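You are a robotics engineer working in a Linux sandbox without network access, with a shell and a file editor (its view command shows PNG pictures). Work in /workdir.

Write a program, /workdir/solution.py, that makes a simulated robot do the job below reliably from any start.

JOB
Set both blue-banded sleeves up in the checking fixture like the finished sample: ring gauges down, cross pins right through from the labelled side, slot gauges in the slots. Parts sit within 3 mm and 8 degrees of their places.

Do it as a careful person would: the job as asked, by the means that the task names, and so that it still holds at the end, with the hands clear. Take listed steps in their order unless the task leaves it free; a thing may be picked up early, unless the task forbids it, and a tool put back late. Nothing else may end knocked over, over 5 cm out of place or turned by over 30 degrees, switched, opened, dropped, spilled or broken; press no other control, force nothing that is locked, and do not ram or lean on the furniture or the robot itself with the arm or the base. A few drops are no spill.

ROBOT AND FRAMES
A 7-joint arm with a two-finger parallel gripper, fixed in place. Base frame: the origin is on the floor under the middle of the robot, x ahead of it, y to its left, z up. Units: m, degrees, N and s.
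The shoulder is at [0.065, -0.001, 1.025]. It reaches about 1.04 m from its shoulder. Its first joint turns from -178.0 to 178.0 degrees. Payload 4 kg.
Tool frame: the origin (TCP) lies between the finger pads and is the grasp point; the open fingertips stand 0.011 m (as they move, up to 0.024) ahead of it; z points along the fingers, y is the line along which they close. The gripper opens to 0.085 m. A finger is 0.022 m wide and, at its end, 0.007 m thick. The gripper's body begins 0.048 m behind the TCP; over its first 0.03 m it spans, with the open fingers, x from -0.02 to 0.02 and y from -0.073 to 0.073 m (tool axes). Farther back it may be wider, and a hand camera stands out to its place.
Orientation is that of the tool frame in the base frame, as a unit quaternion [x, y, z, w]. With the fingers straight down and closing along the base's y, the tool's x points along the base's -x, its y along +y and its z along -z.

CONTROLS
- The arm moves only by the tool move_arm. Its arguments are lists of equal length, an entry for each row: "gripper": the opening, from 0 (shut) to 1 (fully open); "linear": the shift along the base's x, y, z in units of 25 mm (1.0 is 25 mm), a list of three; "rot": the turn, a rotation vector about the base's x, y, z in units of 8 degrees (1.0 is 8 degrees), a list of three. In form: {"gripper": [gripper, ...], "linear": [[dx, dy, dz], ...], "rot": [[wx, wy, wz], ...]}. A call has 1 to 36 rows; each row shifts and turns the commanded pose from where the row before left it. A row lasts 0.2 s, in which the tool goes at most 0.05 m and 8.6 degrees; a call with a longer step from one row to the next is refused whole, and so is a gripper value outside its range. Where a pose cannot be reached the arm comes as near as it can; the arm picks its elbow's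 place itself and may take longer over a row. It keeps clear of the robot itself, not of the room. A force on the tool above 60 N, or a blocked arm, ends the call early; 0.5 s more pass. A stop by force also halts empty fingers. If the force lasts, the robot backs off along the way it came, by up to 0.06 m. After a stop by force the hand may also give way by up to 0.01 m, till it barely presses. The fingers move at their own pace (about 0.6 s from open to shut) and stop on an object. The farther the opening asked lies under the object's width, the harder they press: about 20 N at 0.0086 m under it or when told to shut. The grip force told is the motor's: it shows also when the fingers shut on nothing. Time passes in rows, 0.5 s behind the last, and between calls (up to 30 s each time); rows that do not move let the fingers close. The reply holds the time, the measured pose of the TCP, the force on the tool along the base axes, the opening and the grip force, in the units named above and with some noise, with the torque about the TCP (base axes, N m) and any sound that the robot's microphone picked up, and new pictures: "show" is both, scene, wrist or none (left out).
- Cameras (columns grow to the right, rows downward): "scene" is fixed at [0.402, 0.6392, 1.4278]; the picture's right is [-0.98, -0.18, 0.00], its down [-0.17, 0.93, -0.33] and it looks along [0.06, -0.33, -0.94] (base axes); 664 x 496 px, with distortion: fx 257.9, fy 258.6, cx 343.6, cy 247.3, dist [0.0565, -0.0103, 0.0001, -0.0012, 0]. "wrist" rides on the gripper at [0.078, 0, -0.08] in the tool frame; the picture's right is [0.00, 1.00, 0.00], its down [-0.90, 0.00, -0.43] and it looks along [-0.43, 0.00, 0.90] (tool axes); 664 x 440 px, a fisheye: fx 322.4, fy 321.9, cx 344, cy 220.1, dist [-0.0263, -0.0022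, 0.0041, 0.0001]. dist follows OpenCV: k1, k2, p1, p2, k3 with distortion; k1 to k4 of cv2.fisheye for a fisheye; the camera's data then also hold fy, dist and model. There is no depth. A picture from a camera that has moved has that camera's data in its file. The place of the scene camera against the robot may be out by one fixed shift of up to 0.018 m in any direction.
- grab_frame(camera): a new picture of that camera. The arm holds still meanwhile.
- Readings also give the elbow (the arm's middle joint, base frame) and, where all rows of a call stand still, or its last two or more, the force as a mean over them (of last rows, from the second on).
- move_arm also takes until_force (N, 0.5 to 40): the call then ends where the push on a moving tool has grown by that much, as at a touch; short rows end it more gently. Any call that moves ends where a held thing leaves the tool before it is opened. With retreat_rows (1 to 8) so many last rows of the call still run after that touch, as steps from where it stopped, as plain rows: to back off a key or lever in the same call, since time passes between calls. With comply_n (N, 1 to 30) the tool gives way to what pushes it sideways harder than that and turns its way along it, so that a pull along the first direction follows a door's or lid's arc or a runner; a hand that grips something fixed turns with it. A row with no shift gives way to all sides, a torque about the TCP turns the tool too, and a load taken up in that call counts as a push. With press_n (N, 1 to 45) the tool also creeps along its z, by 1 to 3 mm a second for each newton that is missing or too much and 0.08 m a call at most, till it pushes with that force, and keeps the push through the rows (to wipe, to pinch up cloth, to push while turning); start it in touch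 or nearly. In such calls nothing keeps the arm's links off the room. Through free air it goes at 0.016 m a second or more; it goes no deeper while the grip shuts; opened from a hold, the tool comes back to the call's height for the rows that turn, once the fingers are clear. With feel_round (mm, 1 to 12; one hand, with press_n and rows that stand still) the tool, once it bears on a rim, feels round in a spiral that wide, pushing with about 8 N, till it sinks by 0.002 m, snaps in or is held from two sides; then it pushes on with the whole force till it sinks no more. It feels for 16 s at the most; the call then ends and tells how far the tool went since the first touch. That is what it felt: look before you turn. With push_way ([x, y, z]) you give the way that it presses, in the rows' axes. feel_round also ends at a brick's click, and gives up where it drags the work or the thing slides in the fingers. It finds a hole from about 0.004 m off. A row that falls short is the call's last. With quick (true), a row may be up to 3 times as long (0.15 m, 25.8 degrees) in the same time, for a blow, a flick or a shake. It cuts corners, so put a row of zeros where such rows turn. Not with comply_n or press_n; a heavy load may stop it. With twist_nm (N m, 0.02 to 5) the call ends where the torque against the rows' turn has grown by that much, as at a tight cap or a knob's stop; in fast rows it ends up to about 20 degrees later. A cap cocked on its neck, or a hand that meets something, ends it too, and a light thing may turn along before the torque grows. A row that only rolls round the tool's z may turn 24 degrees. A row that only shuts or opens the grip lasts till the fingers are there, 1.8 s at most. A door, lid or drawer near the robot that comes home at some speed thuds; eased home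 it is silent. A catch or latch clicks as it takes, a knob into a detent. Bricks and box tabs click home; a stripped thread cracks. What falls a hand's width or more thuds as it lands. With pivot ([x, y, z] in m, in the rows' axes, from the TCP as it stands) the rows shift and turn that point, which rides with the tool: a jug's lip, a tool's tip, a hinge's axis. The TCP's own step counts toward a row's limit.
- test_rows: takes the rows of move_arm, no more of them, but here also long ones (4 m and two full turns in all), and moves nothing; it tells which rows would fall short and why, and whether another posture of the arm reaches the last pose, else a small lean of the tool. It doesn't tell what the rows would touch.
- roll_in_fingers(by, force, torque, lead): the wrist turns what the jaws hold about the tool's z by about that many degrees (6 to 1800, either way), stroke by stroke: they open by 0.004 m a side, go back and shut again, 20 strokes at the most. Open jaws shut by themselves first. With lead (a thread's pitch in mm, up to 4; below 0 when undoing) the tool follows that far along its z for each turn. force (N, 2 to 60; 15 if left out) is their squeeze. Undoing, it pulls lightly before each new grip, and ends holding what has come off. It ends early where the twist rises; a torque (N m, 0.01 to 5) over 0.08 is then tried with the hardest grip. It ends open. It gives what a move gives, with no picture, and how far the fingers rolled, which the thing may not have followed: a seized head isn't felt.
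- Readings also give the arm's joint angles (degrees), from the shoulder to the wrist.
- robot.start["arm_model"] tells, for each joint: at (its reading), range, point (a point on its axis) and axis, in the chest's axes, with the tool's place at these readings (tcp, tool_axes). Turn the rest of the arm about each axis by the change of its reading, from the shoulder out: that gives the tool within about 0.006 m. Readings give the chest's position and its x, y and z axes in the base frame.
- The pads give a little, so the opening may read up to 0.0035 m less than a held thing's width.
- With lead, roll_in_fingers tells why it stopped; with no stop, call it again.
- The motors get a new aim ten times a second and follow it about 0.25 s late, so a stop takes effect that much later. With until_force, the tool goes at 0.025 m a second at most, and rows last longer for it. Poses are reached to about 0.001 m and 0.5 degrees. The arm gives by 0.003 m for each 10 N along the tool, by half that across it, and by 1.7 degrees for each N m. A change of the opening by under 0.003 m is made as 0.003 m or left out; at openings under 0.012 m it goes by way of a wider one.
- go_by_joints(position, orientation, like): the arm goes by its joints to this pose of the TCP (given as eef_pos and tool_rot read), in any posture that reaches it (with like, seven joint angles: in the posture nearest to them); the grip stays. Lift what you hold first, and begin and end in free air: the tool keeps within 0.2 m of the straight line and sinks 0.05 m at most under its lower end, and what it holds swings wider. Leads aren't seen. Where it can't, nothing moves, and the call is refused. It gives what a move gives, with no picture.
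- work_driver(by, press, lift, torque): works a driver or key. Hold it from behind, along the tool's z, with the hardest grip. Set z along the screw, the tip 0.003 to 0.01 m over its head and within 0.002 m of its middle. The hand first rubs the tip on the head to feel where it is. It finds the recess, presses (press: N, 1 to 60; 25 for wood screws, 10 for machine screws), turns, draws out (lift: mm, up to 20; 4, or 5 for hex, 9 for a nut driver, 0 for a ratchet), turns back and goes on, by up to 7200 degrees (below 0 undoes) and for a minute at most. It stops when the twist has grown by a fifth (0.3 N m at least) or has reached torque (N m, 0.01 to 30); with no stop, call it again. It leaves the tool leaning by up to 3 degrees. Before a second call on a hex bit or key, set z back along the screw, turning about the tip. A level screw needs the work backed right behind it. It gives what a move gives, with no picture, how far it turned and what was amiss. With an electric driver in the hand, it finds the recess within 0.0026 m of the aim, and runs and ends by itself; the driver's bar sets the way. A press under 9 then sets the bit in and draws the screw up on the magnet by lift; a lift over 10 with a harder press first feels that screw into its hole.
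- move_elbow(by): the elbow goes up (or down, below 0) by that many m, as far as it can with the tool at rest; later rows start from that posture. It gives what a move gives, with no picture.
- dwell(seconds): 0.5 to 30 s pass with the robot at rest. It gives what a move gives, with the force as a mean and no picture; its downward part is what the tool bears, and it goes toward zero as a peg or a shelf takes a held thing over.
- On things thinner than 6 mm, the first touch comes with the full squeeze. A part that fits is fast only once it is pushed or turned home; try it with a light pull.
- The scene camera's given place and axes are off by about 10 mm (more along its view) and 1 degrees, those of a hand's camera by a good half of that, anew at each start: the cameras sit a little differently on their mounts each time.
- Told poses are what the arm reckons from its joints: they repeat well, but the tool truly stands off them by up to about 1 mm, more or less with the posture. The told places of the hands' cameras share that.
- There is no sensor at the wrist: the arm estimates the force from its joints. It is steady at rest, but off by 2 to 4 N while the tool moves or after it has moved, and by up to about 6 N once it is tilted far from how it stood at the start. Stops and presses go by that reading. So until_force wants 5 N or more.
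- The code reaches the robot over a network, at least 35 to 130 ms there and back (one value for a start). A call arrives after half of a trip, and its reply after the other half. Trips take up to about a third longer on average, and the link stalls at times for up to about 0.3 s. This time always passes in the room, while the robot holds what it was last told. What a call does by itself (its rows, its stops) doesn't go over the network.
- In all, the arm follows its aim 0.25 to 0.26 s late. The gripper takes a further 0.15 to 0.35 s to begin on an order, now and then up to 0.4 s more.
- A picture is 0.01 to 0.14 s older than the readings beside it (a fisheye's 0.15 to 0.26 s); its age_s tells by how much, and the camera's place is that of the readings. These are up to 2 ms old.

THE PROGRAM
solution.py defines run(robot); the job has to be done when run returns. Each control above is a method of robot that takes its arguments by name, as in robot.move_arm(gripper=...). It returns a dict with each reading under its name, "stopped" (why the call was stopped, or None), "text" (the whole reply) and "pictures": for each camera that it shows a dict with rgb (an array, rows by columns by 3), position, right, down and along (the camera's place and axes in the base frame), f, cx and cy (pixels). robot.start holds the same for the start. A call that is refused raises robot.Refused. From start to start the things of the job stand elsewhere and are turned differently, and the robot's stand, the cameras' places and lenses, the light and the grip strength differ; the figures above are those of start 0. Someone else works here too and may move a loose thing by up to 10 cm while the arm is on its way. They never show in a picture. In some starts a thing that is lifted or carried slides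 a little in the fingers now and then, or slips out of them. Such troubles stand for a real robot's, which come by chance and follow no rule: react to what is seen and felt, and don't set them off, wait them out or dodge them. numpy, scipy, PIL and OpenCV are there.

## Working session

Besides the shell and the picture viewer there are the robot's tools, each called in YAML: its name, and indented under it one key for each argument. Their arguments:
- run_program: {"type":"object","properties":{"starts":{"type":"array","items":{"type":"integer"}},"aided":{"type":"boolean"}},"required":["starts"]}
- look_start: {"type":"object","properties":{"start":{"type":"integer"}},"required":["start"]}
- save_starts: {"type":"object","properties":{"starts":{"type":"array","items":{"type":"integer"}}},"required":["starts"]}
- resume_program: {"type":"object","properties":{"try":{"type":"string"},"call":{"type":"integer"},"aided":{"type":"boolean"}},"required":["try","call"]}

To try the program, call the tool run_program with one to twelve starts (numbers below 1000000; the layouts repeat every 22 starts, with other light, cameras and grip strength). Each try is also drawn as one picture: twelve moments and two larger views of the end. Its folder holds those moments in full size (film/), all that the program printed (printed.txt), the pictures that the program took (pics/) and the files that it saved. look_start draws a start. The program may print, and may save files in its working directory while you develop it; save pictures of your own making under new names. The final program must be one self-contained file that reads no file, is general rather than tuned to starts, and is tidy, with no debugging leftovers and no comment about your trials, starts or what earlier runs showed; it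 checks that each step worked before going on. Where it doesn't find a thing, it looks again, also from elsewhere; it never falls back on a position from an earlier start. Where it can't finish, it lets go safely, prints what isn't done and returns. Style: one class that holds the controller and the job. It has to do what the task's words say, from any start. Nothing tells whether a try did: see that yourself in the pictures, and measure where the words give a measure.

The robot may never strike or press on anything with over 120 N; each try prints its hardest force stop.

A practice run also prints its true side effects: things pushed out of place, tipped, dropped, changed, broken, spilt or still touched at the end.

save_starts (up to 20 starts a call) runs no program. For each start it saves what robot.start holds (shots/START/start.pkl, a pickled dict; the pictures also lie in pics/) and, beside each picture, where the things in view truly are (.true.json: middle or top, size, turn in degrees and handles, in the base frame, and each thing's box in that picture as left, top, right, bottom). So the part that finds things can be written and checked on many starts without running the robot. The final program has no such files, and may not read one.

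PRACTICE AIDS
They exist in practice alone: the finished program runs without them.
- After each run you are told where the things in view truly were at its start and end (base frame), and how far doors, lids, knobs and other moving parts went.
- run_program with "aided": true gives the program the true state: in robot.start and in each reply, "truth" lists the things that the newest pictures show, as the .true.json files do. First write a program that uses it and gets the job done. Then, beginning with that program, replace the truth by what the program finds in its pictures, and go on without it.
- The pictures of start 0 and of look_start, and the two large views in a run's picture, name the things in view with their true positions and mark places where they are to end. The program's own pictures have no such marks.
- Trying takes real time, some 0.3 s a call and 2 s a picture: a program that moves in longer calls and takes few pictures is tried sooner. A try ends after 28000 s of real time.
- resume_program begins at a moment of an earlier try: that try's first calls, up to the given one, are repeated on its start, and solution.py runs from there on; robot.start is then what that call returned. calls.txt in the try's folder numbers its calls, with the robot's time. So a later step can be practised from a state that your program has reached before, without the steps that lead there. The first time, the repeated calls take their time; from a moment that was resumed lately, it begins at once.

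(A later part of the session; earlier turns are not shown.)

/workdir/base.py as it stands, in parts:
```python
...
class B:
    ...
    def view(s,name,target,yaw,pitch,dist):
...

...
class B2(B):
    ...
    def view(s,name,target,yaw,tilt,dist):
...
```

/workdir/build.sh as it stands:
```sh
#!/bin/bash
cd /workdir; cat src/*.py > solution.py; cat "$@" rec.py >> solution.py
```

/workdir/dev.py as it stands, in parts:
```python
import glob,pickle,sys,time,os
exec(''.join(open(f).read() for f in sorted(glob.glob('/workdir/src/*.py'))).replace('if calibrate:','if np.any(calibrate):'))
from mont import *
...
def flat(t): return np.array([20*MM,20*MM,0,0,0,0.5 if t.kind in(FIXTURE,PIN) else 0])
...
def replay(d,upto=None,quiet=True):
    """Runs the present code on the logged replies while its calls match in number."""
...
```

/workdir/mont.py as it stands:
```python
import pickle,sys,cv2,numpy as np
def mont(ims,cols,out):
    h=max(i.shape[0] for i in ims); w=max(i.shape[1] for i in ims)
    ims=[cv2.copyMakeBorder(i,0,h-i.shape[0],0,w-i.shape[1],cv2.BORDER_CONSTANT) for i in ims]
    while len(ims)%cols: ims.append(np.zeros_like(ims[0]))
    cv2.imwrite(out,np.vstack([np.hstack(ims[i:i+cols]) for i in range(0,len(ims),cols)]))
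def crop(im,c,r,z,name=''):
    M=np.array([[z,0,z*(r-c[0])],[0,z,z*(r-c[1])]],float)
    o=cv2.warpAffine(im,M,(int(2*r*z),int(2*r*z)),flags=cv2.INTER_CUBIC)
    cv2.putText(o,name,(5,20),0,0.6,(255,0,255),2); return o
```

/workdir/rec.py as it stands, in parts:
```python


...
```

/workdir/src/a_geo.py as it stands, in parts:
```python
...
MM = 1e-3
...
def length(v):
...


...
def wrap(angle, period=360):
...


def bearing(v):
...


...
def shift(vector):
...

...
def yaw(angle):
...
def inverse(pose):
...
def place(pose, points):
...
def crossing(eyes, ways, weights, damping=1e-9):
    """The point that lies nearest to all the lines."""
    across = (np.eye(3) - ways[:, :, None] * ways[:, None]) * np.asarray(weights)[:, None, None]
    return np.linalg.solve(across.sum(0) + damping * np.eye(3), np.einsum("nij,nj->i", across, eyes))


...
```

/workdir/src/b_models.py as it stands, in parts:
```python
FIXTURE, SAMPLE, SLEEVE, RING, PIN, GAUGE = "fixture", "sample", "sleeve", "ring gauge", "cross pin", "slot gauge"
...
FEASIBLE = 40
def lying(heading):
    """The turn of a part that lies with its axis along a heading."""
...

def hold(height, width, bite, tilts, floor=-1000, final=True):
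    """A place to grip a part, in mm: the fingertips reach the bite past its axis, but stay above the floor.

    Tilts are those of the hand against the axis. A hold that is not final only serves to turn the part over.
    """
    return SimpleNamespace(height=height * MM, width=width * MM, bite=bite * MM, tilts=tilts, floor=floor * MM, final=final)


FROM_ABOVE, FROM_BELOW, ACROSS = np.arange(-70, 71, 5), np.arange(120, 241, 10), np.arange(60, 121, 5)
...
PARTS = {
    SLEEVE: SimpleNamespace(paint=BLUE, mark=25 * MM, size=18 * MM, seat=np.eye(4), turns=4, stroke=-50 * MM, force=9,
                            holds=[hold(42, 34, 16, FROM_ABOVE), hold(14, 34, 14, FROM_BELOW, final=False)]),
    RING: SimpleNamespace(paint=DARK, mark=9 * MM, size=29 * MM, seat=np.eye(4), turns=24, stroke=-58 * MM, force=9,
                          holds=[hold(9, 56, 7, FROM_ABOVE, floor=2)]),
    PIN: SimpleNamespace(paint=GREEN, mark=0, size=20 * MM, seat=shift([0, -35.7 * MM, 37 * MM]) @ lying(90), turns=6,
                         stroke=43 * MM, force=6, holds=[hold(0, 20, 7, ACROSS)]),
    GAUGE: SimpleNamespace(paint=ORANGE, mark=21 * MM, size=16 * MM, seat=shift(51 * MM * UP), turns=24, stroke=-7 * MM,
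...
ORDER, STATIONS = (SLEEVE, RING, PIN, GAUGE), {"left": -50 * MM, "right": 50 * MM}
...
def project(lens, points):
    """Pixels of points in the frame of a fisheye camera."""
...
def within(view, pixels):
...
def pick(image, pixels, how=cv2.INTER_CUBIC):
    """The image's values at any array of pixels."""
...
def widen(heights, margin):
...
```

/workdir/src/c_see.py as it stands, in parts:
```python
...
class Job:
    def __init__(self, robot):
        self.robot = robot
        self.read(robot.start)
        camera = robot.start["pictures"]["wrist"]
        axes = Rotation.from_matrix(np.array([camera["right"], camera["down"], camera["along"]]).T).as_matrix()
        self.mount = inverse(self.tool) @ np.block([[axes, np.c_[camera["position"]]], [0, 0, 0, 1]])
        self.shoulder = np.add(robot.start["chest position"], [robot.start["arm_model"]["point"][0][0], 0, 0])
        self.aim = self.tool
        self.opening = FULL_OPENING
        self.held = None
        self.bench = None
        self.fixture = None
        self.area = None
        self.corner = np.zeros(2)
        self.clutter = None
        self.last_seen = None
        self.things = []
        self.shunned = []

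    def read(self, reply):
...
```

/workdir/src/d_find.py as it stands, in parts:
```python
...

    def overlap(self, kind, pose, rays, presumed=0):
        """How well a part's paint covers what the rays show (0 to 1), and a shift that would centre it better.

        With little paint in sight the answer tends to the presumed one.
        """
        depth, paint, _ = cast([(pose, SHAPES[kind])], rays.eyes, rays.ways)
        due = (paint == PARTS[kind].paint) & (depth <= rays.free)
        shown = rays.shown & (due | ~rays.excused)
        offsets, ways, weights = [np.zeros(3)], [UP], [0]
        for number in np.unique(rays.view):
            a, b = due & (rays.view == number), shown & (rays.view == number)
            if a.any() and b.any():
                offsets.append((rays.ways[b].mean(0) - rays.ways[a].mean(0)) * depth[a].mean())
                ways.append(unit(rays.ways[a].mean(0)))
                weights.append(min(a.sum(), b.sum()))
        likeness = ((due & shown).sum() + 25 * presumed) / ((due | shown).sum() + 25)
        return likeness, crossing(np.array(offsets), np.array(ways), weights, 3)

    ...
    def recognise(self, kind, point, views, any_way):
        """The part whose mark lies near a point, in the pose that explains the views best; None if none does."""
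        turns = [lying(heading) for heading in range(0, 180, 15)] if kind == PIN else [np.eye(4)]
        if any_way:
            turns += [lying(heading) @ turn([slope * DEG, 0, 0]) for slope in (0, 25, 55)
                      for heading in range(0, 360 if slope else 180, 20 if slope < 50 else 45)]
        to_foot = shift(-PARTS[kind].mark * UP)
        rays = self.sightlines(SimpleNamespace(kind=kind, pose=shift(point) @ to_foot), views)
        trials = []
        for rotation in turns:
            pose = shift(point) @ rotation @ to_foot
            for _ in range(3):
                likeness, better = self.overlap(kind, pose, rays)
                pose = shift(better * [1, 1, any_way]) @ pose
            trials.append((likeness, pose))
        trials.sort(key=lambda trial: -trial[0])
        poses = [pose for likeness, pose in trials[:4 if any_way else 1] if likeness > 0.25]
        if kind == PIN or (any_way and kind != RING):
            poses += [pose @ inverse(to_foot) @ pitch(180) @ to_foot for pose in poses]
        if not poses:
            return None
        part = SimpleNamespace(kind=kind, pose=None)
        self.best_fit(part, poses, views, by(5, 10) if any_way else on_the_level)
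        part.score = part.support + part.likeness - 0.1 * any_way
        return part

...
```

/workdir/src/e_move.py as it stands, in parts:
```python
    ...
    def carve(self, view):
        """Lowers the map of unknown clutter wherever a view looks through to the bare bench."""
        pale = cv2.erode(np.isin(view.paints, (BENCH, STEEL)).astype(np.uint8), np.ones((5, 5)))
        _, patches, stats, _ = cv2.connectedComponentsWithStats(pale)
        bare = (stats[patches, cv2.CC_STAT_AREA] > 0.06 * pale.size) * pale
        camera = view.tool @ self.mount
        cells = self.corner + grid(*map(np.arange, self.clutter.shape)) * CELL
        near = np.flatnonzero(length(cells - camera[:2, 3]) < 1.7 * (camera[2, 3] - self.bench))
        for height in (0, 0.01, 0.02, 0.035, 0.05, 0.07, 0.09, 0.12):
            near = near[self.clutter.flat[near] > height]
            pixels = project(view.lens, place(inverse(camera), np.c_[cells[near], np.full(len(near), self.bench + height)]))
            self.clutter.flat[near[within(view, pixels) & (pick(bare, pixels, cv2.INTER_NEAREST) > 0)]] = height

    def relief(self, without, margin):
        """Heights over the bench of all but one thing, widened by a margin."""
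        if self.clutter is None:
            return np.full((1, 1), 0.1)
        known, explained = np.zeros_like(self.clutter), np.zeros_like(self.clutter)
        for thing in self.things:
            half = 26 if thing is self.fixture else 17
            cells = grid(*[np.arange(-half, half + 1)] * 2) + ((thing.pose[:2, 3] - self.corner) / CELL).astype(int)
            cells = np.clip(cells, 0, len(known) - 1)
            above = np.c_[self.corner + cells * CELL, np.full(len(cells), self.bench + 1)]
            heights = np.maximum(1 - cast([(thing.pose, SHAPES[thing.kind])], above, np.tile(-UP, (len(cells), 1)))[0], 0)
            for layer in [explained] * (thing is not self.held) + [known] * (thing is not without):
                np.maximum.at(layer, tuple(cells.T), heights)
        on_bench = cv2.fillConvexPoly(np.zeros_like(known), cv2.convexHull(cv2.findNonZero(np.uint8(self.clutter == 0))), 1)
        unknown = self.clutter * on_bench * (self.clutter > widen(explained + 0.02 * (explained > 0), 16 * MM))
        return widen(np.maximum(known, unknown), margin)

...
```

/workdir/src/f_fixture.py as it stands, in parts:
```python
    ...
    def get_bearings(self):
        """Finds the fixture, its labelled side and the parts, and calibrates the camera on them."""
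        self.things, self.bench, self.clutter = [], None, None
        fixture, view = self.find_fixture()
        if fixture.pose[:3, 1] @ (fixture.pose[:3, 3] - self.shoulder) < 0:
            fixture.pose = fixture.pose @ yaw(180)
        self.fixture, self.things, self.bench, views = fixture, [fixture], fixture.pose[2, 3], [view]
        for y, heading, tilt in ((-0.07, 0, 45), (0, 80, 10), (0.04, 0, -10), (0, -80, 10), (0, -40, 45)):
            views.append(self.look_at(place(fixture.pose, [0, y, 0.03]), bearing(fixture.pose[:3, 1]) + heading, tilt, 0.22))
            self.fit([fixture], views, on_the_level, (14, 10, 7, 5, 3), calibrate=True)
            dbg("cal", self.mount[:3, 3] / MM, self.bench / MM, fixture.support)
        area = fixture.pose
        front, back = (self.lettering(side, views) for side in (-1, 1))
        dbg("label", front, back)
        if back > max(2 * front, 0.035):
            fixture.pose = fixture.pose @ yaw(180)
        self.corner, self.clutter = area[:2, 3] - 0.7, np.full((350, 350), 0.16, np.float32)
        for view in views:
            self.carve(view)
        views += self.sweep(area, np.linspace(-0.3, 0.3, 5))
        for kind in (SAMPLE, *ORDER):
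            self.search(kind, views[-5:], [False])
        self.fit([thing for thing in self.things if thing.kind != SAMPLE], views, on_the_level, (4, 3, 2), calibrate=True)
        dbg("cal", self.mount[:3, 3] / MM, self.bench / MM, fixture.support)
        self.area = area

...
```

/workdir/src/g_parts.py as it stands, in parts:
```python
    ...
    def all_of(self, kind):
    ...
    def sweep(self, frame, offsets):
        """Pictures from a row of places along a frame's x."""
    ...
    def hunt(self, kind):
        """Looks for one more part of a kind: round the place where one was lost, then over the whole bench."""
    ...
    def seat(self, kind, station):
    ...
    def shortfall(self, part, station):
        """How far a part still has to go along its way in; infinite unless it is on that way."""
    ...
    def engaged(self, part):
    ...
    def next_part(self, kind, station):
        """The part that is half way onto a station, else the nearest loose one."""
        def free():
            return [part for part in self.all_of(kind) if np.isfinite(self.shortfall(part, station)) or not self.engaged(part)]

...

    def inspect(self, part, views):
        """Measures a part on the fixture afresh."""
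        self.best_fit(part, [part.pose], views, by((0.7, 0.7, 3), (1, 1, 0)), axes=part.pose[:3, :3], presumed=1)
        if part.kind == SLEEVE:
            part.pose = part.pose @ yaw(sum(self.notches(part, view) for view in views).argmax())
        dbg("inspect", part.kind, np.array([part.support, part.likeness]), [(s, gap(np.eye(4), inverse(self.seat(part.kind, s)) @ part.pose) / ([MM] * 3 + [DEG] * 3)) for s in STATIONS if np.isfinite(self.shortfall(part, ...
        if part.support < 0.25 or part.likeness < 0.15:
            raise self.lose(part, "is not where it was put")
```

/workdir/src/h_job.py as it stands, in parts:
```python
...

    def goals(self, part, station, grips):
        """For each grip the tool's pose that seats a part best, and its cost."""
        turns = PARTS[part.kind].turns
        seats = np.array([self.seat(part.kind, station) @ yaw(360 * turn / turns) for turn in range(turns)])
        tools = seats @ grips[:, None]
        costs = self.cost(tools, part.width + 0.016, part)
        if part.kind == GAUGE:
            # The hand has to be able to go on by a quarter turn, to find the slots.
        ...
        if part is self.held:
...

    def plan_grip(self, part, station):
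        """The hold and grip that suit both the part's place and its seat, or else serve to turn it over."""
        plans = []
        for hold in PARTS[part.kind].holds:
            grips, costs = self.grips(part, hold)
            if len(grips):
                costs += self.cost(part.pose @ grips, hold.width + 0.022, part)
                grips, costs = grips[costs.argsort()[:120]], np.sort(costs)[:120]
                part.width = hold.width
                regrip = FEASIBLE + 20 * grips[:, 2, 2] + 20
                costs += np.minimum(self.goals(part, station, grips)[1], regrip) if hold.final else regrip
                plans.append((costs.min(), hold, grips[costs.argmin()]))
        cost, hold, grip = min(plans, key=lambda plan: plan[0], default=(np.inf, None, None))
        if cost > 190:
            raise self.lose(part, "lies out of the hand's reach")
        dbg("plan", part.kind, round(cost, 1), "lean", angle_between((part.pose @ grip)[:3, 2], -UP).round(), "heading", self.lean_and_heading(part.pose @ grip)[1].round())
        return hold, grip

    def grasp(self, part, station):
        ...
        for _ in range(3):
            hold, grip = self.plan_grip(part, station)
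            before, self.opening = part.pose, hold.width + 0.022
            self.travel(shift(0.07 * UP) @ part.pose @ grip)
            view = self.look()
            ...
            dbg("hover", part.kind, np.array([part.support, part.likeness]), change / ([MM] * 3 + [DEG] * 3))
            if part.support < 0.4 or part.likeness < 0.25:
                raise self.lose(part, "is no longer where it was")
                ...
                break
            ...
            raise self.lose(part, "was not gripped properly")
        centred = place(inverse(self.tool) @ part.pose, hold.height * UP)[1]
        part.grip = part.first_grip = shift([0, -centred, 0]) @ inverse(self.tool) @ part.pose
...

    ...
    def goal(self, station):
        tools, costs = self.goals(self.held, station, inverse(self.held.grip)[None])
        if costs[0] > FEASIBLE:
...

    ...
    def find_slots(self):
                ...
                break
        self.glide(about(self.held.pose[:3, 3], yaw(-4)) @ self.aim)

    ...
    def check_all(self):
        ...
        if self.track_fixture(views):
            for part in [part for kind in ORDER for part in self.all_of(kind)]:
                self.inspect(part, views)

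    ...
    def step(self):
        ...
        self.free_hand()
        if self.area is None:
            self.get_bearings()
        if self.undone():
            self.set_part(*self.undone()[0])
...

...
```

View /workdir/v/a.png

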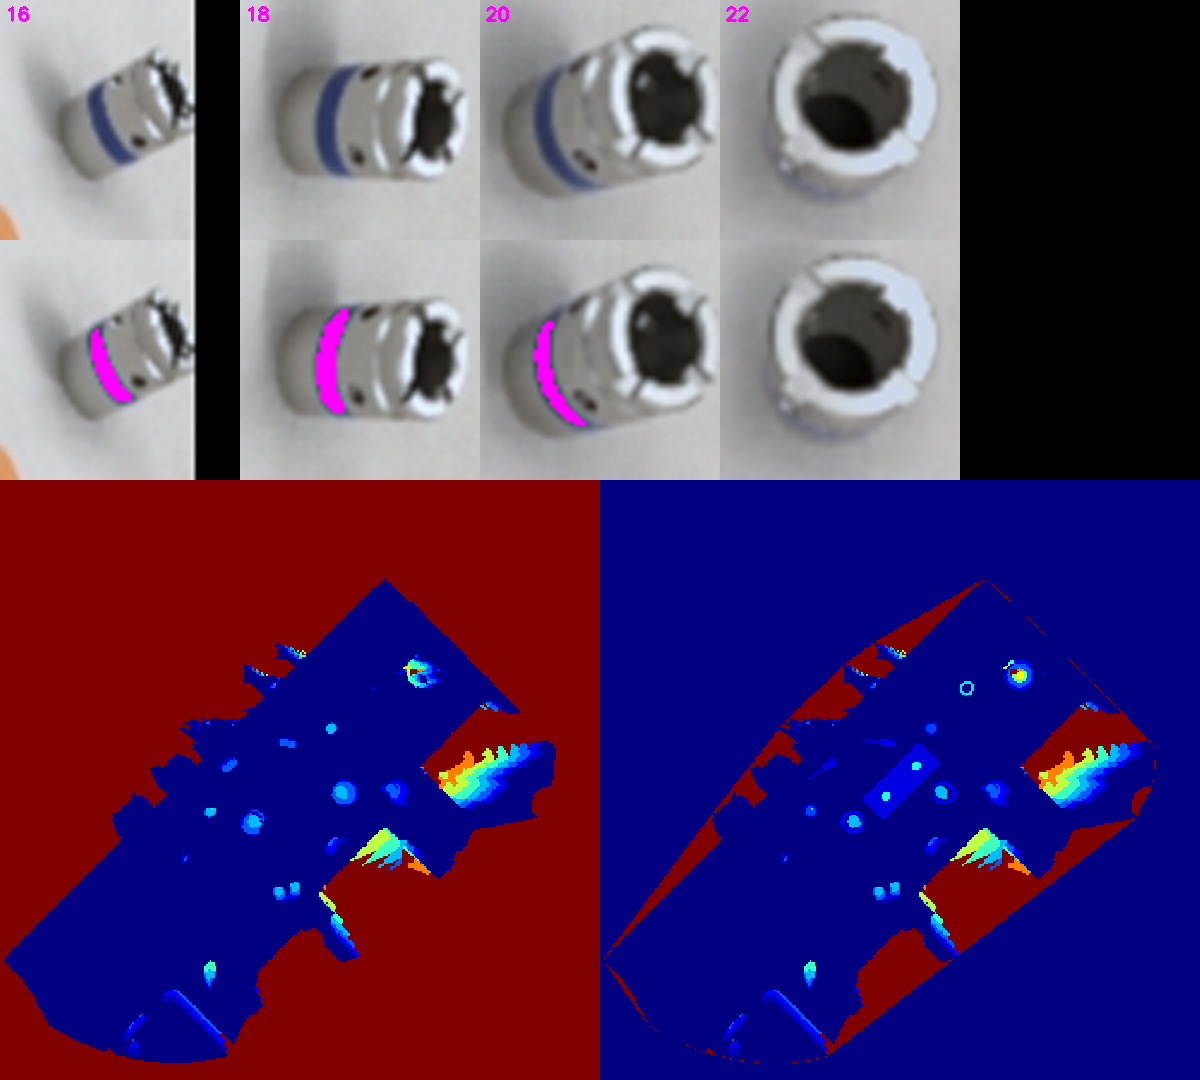

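```bash
cd /workdir; cat > ed.py <<'E'
import glob
def sub(old,new,count=1):
    hits=[f for f in sorted(glob.glob('/workdir/src/*.py')) if old in open(f).read()]
    assert len(hits)==1,(hits,old)
    s=open(hits[0]).read(); assert s.count(old)==count,(s.count(old),old)
    open(hits[0],'w').write(s.replace(old,new))
def between(a,b,new):
    hits=[f for f in sorted(glob.glob('/workdir/src/*.py')) if a in open(f).read()]
    assert len(hits)==1,(hits,a)
    s=open(hits[0]).read(); i=s.index(a); k=len(s) if b is None else s.index(b,i+1)
    open(hits[0],'w').write(s[:i]+new+s[k:])
E
python3 - <<'E'
from ed import *
sub("across.sum(0) + damping * np.eye(3)","across.sum(0) + np.eye(3) * damping")
sub("def overlap(self, kind, pose, rays, presumed=0):","def overlap(self, kind, pose, rays, presumed=0, level=False):")
sub("crossing(np.array(offsets), np.array(ways), weights, 3)","crossing(np.array(offsets), np.array(ways), weights, (2, 2, 1e9 if level else 2))")
sub("""                likeness, better = self.overlap(kind, pose, rays)
                pose = shift(better * [1, 1, any_way]) @ pose
""","""                likeness, better = self.overlap(kind, pose, rays, level=not any_way)
                pose = shift(better) @ pose
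""")
sub("if likeness > 0.25]","if likeness > 0.18]")
sub("""            self.clutter.flat[near[within(view, pixels) & (pick(bare, pixels, cv2.INTER_NEAREST) > 0)]] = height
""","""            self.clutter.flat[near[seen_bare(near, height)]] = height
""")
sub("""            pixels = project(view.lens, place(inverse(camera), np.c_[cells[near], np.full(len(near), self.bench + height)]))
""","")
sub("""        for height in (0, 0.01, 0.02, 0.035""","""
        def seen_bare(which, height):
            pixels = project(view.lens, place(inverse(camera), np.c_[cells[which], np.full(len(which), self.bench + height)]))
            return within(view, pixels) & (pick(bare, pixels, cv2.INTER_NEAREST) > 0)

        self.sightings.flat[near] += seen_bare(near, 0)
        for height in (0, 0.01, 0.02, 0.035""")
between("        on_bench = cv2.fillConvexPoly","        return widen(np.maximum(known",'''        # Clutter can only stand behind the bench's front edge.
        bare = cv2.findNonZero(cv2.erode(np.uint8(self.sightings >= 3), np.ones((7, 7))))
        bench = cv2.convexHull(np.r_[bare, bare + (300 * self.area[1::-1, 1]).astype(np.int32)])
        unknown = self.clutter * cv2.fillConvexPoly(np.zeros_like(known), bench, 1)
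        unknown *= self.clutter > widen(explained + 0.02 * (explained > 0), 20 * MM)
''')
sub("""        self.corner, self.clutter = area[:2, 3] - 0.7, np.full((350, 350), 0.16, np.float32)
""","""        self.corner = self.area[:2, 3] - 0.7
        self.clutter, self.sightings = np.full((350, 350), 0.16, np.float32), np.zeros((350, 350), int)
""")
sub("        area = fixture.pose\n","        self.area = fixture.pose\n")
sub("self.sweep(area, ","self.sweep(self.area, ")
sub("""fixture.support)
        self.area = area
""","""fixture.support)
        self.ready = True
""")
sub("        if self.area is None:\n            self.get_bearings()\n","""        if not self.ready:
            self.get_bearings()
        for kind in ORDER:
            while len(self.all_of(kind)) < 2:
                self.hunt(kind)
""")
sub("        self.area = None\n","        self.ready = False\n        self.area = None\n")
sub("        self.clutter = None\n        self.last","        self.clutter = None\n        self.sightings = None\n        self.last")
between("        def free():","    def inspect(",'''        free = [part for part in self.all_of(kind) if np.isfinite(self.shortfall(part, station)) or not self.engaged(part)]
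        return min(free, key=lambda part: length(part.pose[:3, 3] - self.seat(kind, station)[:3, 3]))

''')
sub("yaw(-4)) @ self.aim)","yaw(-1.5)) @ self.aim)")
sub("for part in [part for kind in ORDER for part in self.all_of(kind)]:","for part in self.all_of(RING) + self.all_of(PIN) + self.all_of(GAUGE):")
sub("if part.support < 0.4 or part.likeness < 0.25:","if part.support < 0.42 or part.likeness < 0.15:")
sub("@ lying(90), turns=6,","@ lying(90), turns=24,")
sub("""        centred = place(inverse(self.tool) @ part.pose""","""        if part.kind == PIN:
            # The pads take the hexagonal handle by two of its edges, or roll it onto two flats.
            part.pose = part.pose @ yaw(wrap(bearing(self.tool[:3, 1] @ part.pose[:3, :3]) - 30 * (self.width < 18.5 * MM), 60))
        centred = place(inverse(self.tool) @ part.pose""")
# narrow opening as an option
between("        plans = []\n        for hold in","        if cost > 190",'''        plans = []
        for hold in PARTS[part.kind].holds:
            grips, poor = self.grips(part, hold)
            for play, penalty in ((0.022, 0), (0.009, 2.5)) if len(grips) else ():
                costs = poor + penalty + hold.penalty + self.cost(part.pose @ grips, hold.width + play, part)
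                best = costs.argsort()[:120]
                regrip = FEASIBLE + 20 * (1 + grips[best, 2, 2])
                onward = self.goals(part, station, grips[best], hold.width)[1] if hold.final else regrip
                costs = costs[best] + np.minimum(onward, regrip)
                plans.append((costs.min(), hold, grips[best[costs.argmin()]], hold.width + play))
        cost, hold, grip, opening = min(plans, key=lambda plan: plan[0], default=(np.inf, None, None, None))
''')
sub("        return hold, grip\n","        return hold, grip, opening\n")
sub("""            hold, grip = self.plan_grip(part, station)
            before, self.opening = part.pose, hold.width + 0.022
""","""            hold, grip, self.opening = self.plan_grip(part, station)
            before = part.pose
""")
sub("def goals(self, part, station, grips):","def goals(self, part, station, grips, width):")
sub("costs = self.cost(tools, part.width + 0.016, part)","costs = self.cost(tools, width + 0.016, part)")
sub("inverse(self.held.grip)[None])","inverse(self.held.grip)[None], self.width)")
sub("def hold(height, width, bite, tilts, floor=-1000, final=True):","def hold(height, width, bite, tilts, floor=-1000, final=True, penalty=0):")
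sub("tilts=tilts, floor=floor * MM, final=final)","tilts=tilts, floor=floor * MM,\n                           final=final, penalty=penalty)")
sub("holds=[hold(0, 20, 7, ACROSS)]","holds=[hold(0, 20, 7, ACROSS), hold(-8, 20, 7, ACROSS, penalty=3)]")
sub('''"lean", angle_between''','''"open", opening, hold.height, "lean", angle_between''')
E
cat > t25.py <<'E'
from dev import *
import dev
def dbg(*a):
    if a[0]=='find' and a[1]==SLEEVE: print(*a)
dev.dbg=dbg
t=time.time(); j,L=replay('010_start1',22); print(time.time()-t,[t.kind for t in j.things])
R=j.relief(None,0); o=np.hstack([cv2.applyColorMap(np.uint8(np.clip(x/0.16,0,1)*255),cv2.COLORMAP_JET) for x in (j.sightings*.015,R)])
cv2.imwrite('v/a.png',o)
E
python3 t25.py; ./build.sh
```

```text
find sleeve [369.73 485.4  734.99] [0. 0. 1.] [0.68 0.55] True True
find sleeve [761.96  50.34 734.99] [-0. -0.  1.] [0.68 0.49] True True
13.485101222991943 ['fixture', 'sample', 'sleeve', 'sleeve', 'ring gauge', 'ring gauge', 'cross pin', 'cross pin', 'slot gauge', 'slot gauge']
```

View /workdir/v/a.png

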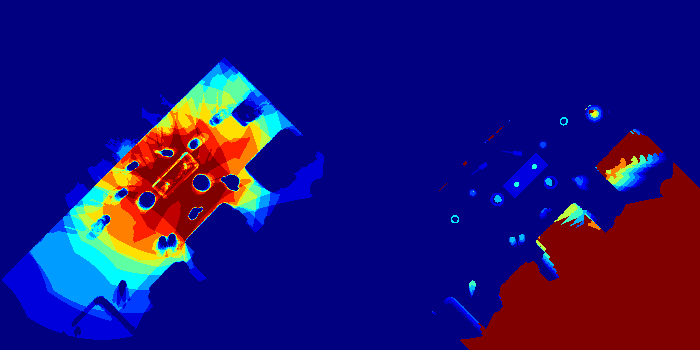

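```bash
cd /workdir; sed -i 's/np.uint8(self.sightings >= 3), np.ones((7, 7))/np.uint8(self.sightings >= 3), np.ones((15, 15))/' src/e_move.py; ./build.sh
```

```text
(no output)
```

run_program:
  starts: [0,2,3,5]

```text
start 0: the program ran to its end; ended at 431 s after 209 calls; force stops 0; side effects: none; picture: runs/011_start0/film.png
truly, at the start (base frame, m): ring gauge middle [0.498, 0.533, 0.744], turned -131.0 degrees; blue-banded sleeve middle [0.593, 0.659, 0.764], turned 119.0 degrees; cross pin middle [0.437, 0.398, 0.743], turned 143.0 degrees; slot gauge middle [0.413, 0.577, 0.75], turned 73.0 degrees; ring gauge middle [0.736, 0.265, 0.744], turned -157.0 degrees; blue-banded sleeve middle [0.446, 0.023, 0.764], turned 140.0 degrees; cross pin middle [0.468, 0.28, 0.743], turned 12.0 degrees; slot gauge middle [0.501, 0.119, 0.75], turned -57.0 degrees
truly, at the end (base frame, m): ring gauge middle [0.551, 0.42, 0.76], turned -131.0 degrees; blue-banded sleeve middle [0.55, 0.42, 0.78], turned 180.0 degrees; cross pin middle [0.535, 0.42, 0.788], turned -89.0 degrees; slot gauge middle [0.55, 0.42, 0.817], turned -2.0 degrees; ring gauge middle [0.551, 0.32, 0.76], turned -8.0 degrees; blue-banded sleeve middle [0.55, 0.32, 0.78], turned -179.0 degrees; cross pin middle [0.536, 0.32, 0.788], turned -90.0 degrees; slot gauge middle [0.55, 0.32, 0.817], turned 1.0 degrees; checking fixture middle [0.55, 0.37, 0.768], turned -90.0 degrees; bore plug middle [0.715, 0.185, 0.753], turned -180.0 degrees; bore plug middle [0.695, 0.15, 0.753], turned -180.0 degrees; pulse button middle [0.805, 0.242, 0.81], slid to -0.0 (shut 0.0, open 0.004)
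truly, parts that move: pulse button slides from 0 (shut) to 4 (open) mm: -0 at the start, -0 to -0 on the way, -0 at the end; demagnetiser power switch turns from 0 (shut) to 60 (open) degrees: 0 at the start, 0 to 0 on the way, 0 at the end; vice jaw slides from 0 (shut) to 36 (open) mm: 0 at the start, 0 to 0 on the way, 0 at the end; vice crank turns from 0 (shut) to 3240 (open) degrees: 0 at the start, 0 to 0 on the way, 0 at the end; comparator head slides from 0 (shut) to 42 (open) mm: 0.3 at the start, 0.3 to 0.3 on the way, 0.3 at the end; comparator power button slides from 0 (shut) to 4 (open) mm: -0 at the start, -0 to -0 on the way, -0 at the end; comparator zero button slides from 0 (shut) to 4 (open) mm: -0 at the start, -0 to -0 on the way, -0 at the end; parts scale tare button slides from 0 (shut) to 2 (open) mm: -0 at the start, -0 to -0 on the way, -0 at the end
Both sleeves are set up.

start 2: the program ran to its end; ended at 393 s after 196 calls; force stops 0; side effects: none; picture: runs/011_start2/film.png
truly, at the start (base frame, m): ring gauge middle [0.616, 0.464, 0.744], turned -17.0 degrees; blue-banded sleeve middle [0.515, 0.639, 0.764], turned 15.0 degrees; cross pin middle [0.379, 0.543, 0.743], turned 113.0 degrees; slot gauge middle [0.367, 0.662, 0.75], turned -50.0 degrees; ring gauge middle [0.569, 0.263, 0.744], turned -50.0 degrees; blue-banded sleeve middle [0.529, 0.053, 0.764], turned 64.0 degrees; cross pin middle [0.326, 0.369, 0.743], turned 161.0 degrees; slot gauge middle [0.427, 0.093, 0.75], turned -45.0 degrees; checking fixture middle [0.45, 0.37, 0.768], turned -90.0 degrees
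truly, at the end (base frame, m): ring gauge middle [0.451, 0.42, 0.76], turned -17.0 degrees; blue-banded sleeve middle [0.451, 0.42, 0.78], turned 0.0 degrees; cross pin middle [0.436, 0.319, 0.788], turned -88.0 degrees; slot gauge middle [0.451, 0.42, 0.817], turned -91.0 degrees; ring gauge middle [0.45, 0.32, 0.76], turned -50.0 degrees; blue-banded sleeve middle [0.451, 0.32, 0.78], turned 93.0 degrees; cross pin middle [0.436, 0.42, 0.788], turned -91.0 degrees; slot gauge middle [0.451, 0.32, 0.817], turned 2.0 degrees; checking fixture middle [0.45, 0.37, 0.768], turned -90.0 degrees; bore plug middle [0.615, 0.185, 0.753], turned 180.0 degrees; bore plug middle [0.595, 0.15, 0.753], turned 180.0 degrees; pulse button middle [0.705, 0.242, 0.81], slid to -0.0 (shut 0.0, open 0.004)
truly, parts that move: pulse button slides from 0 (shut) to 4 (open) mm: -0 at the start, -0 to -0 on the way, -0 at the end; demagnetiser power switch turns from 0 (shut) to 60 (open) degrees: 0 at the start, 0 to 0 on the way, 0 at the end; comparator head slides from 0 (shut) to 42 (open) mm: 0.3 at the start, 0.3 to 0.3 on the way, 0.3 at the end; vice jaw slides from 0 (shut) to 36 (open) mm: 0 at the start, 0 to 0 on the way, 0 at the end; vice crank turns from 0 (shut) to 3240 (open) degrees: 0 at the start, 0 to 0 on the way, 0 at the end; comparator power button slides from 0 (shut) to 4 (open) mm: -0 at the start, -0 to -0 on the way, -0 at the end; comparator zero button slides from 0 (shut) to 4 (open) mm: -0 at the start, -0 to -0 on the way, -0 at the end
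Trouble: a sleeve is no longer where it was.
Trouble: a ring gauge has shifted in the fingers.
Both sleeves are set up.

start 3: the program ran to its end; ended at 368 s after 181 calls; force stops 0; side effects: none; picture: runs/011_start3/film.png
truly, at the start (base frame, m): ring gauge middle [0.466, 0.553, 0.744], turned 39.0 degrees; blue-banded sleeve middle [0.318, 0.611, 0.764], turned 38.0 degrees; cross pin middle [0.475, 0.325, 0.743], turned 162.0 degrees; slot gauge middle [0.315, 0.474, 0.75], turned -78.0 degrees; ring gauge middle [0.663, 0.324, 0.744], turned -51.0 degrees; blue-banded sleeve middle [0.77, 0.229, 0.764], turned 64.0 degrees; cross pin middle [0.596, 0.255, 0.743], turned -19.0 degrees; slot gauge middle [0.676, 0.239, 0.75], turned -46.0 degrees; checking fixture middle [0.551, 0.439, 0.768], turned -45.0 degrees; bore plug middle [0.81, 0.386, 0.753], turned -135.0 degrees; bore plug middle [0.799, 0.424, 0.753], turned -135.0 degrees
truly, at the end (base frame, m): ring gauge middle [0.516, 0.474, 0.76], turned 38.0 degrees; blue-banded sleeve middle [0.516, 0.474, 0.78], turned 137.0 degrees; cross pin middle [0.506, 0.463, 0.788], turned -42.0 degrees; slot gauge middle [0.516, 0.474, 0.817], turned -43.0 degrees; ring gauge middle [0.587, 0.403, 0.76], turned -52.0 degrees; blue-banded sleeve middle [0.587, 0.403, 0.78], turned 135.0 degrees; cross pin middle [0.576, 0.393, 0.788], turned -45.0 degrees; slot gauge middle [0.587, 0.403, 0.817], turned -46.0 degrees; checking fixture middle [0.551, 0.439, 0.768], turned -45.0 degrees; bore plug middle [0.799, 0.424, 0.753], turned -135.0 degrees; bore plug middle [0.81, 0.386, 0.753], turned -135.0 degrees; pulse button middle [0.822, 0.528, 0.81], slid to -0.0 (shut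 0.0, open 0.004)
truly, parts that move: pulse button slides from 0 (shut) to 4 (open) mm: -0 at the start, -0 to -0 on the way, -0 at the end; demagnetiser power switch turns from 0 (shut) to 60 (open) degrees: 0 at the start, 0 to 0 on the way, 0 at the end; vice jaw slides from 0 (shut) to 36 (open) mm: 0 at the start, 0 to 0 on the way, 0 at the end; vice crank turns from 0 (shut) to 3240 (open) degrees: 0 at the start, 0 to 0 on the way, 0 at the end; comparator power button slides from 0 (shut) to 4 (open) mm: -0 at the start, -0 to -0 on the way, -0 at the end; comparator head slides from 0 (shut) to 42 (open) mm: 0.3 at the start, 0.3 to 0.3 on the way, 0.3 at the end; comparator zero button slides from 0 (shut) to 4 (open) mm: -0 at the start, -0 to -0 on the way, -0 at the end
Both sleeves are set up.

start 5: the program ran to its end; ended at 376 s after 192 calls; force stops 0; side effects: none; picture: runs/011_start5/film.png
truly, at the start (base frame, m): ring gauge middle [0.426, 0.585, 0.744], turned -158.0 degrees; blue-banded sleeve middle [0.353, 0.635, 0.764], turned -126.0 degrees; cross pin middle [0.411, 0.481, 0.743], turned 46.0 degrees; slot gauge middle [0.383, 0.427, 0.75], turned 67.0 degrees; ring gauge middle [0.758, 0.325, 0.744], turned 55.0 degrees; blue-banded sleeve middle [0.633, 0.273, 0.764], turned -127.0 degrees; cross pin middle [0.513, 0.328, 0.743], turned -42.0 degrees; slot gauge middle [0.578, 0.245, 0.75], turned 47.0 degrees; checking fixture middle [0.551, 0.439, 0.768], turned -45.0 degrees
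truly, at the end (base frame, m): ring gauge middle [0.516, 0.474, 0.76], turned -158.0 degrees; blue-banded sleeve middle [0.517, 0.474, 0.78], turned 134.0 degrees; cross pin middle [0.505, 0.463, 0.788], turned -46.0 degrees; slot gauge middle [0.516, 0.473, 0.817], turned 134.0 degrees; ring gauge middle [0.587, 0.403, 0.76], turned 55.0 degrees; blue-banded sleeve middle [0.587, 0.403, 0.78], turned -134.0 degrees; cross pin middle [0.576, 0.393, 0.788], turned -45.0 degrees; slot gauge middle [0.587, 0.403, 0.817], turned 47.0 degrees; checking fixture middle [0.551, 0.439, 0.768], turned -45.0 degrees; bore plug middle [0.799, 0.424, 0.753], turned -135.0 degrees; bore plug middle [0.81, 0.386, 0.753], turned -135.0 degrees; pulse button middle [0.822, 0.528, 0.81], slid to -0.0 (shut 0.0, open 0.004)
truly, parts that move: pulse button slides from 0 (shut) to 4 (open) mm: -0 at the start, -0 to -0 on the way, -0 at the end; demagnetiser power switch turns from 0 (shut) to 60 (open) degrees: 0 at the start, 0 to 0 on the way, 0 at the end; vice jaw slides from 0 (shut) to 36 (open) mm: 0 at the start, 0 to 0 on the way, 0 at the end; vice crank turns from 0 (shut) to 3240 (open) degrees: 0 at the start, 0 to 0 on the way, 0 at the end; comparator head slides from 0 (shut) to 42 (open) mm: 0.3 at the start, 0.3 to 0.3 on the way, 0.3 at the end; comparator power button slides from 0 (shut) to 4 (open) mm: -0 at the start, -0 to -0 on the way, -0 at the end
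Trouble: a sleeve was not gripped properly.
Both sleeves are set up.
```

```bash
cd /workdir; ls; ls runs | tail -20; wc -l src/*.py
```

```text
base.py
build.sh
cal1.pkl
cal2.pkl
cal5.pkl
cal8.pkl
dev.py
ed.py
inhand.pkl
mont.py
parts1.pkl
pics
proto.py
rec.py
runs
shots
show.py
solution.py
src
start0
t1.py
t10.py
t11.py
t12.py
t13.py
t14.py
t15.py
t16.py
t17.py
t18.py
t19.py
t2.py
t20.py
t21.py
t22.py
t23.py
t24.py
t25.py
t3.py
t4.py
t5.py
t6.py
t7.py
t8.py
t9.py
v
vis0.py
x_survey.py
005_start7
005_start8
005_start9
006_start1
007_start0
008_start1
008_start2
008_start3
008_start4
008_start5
008_start6
009_start0
009_start12
009_start13
009_start9
010_start1
011_start0
011_start2
011_start3
011_start5
  184 src/a_geo.py
  174 src/b_models.py
  136 src/c_see.py
  123 src/d_find.py
  167 src/e_move.py
  105 src/f_fixture.py
   91 src/g_parts.py
  251 src/h_job.py
 1231 total
```

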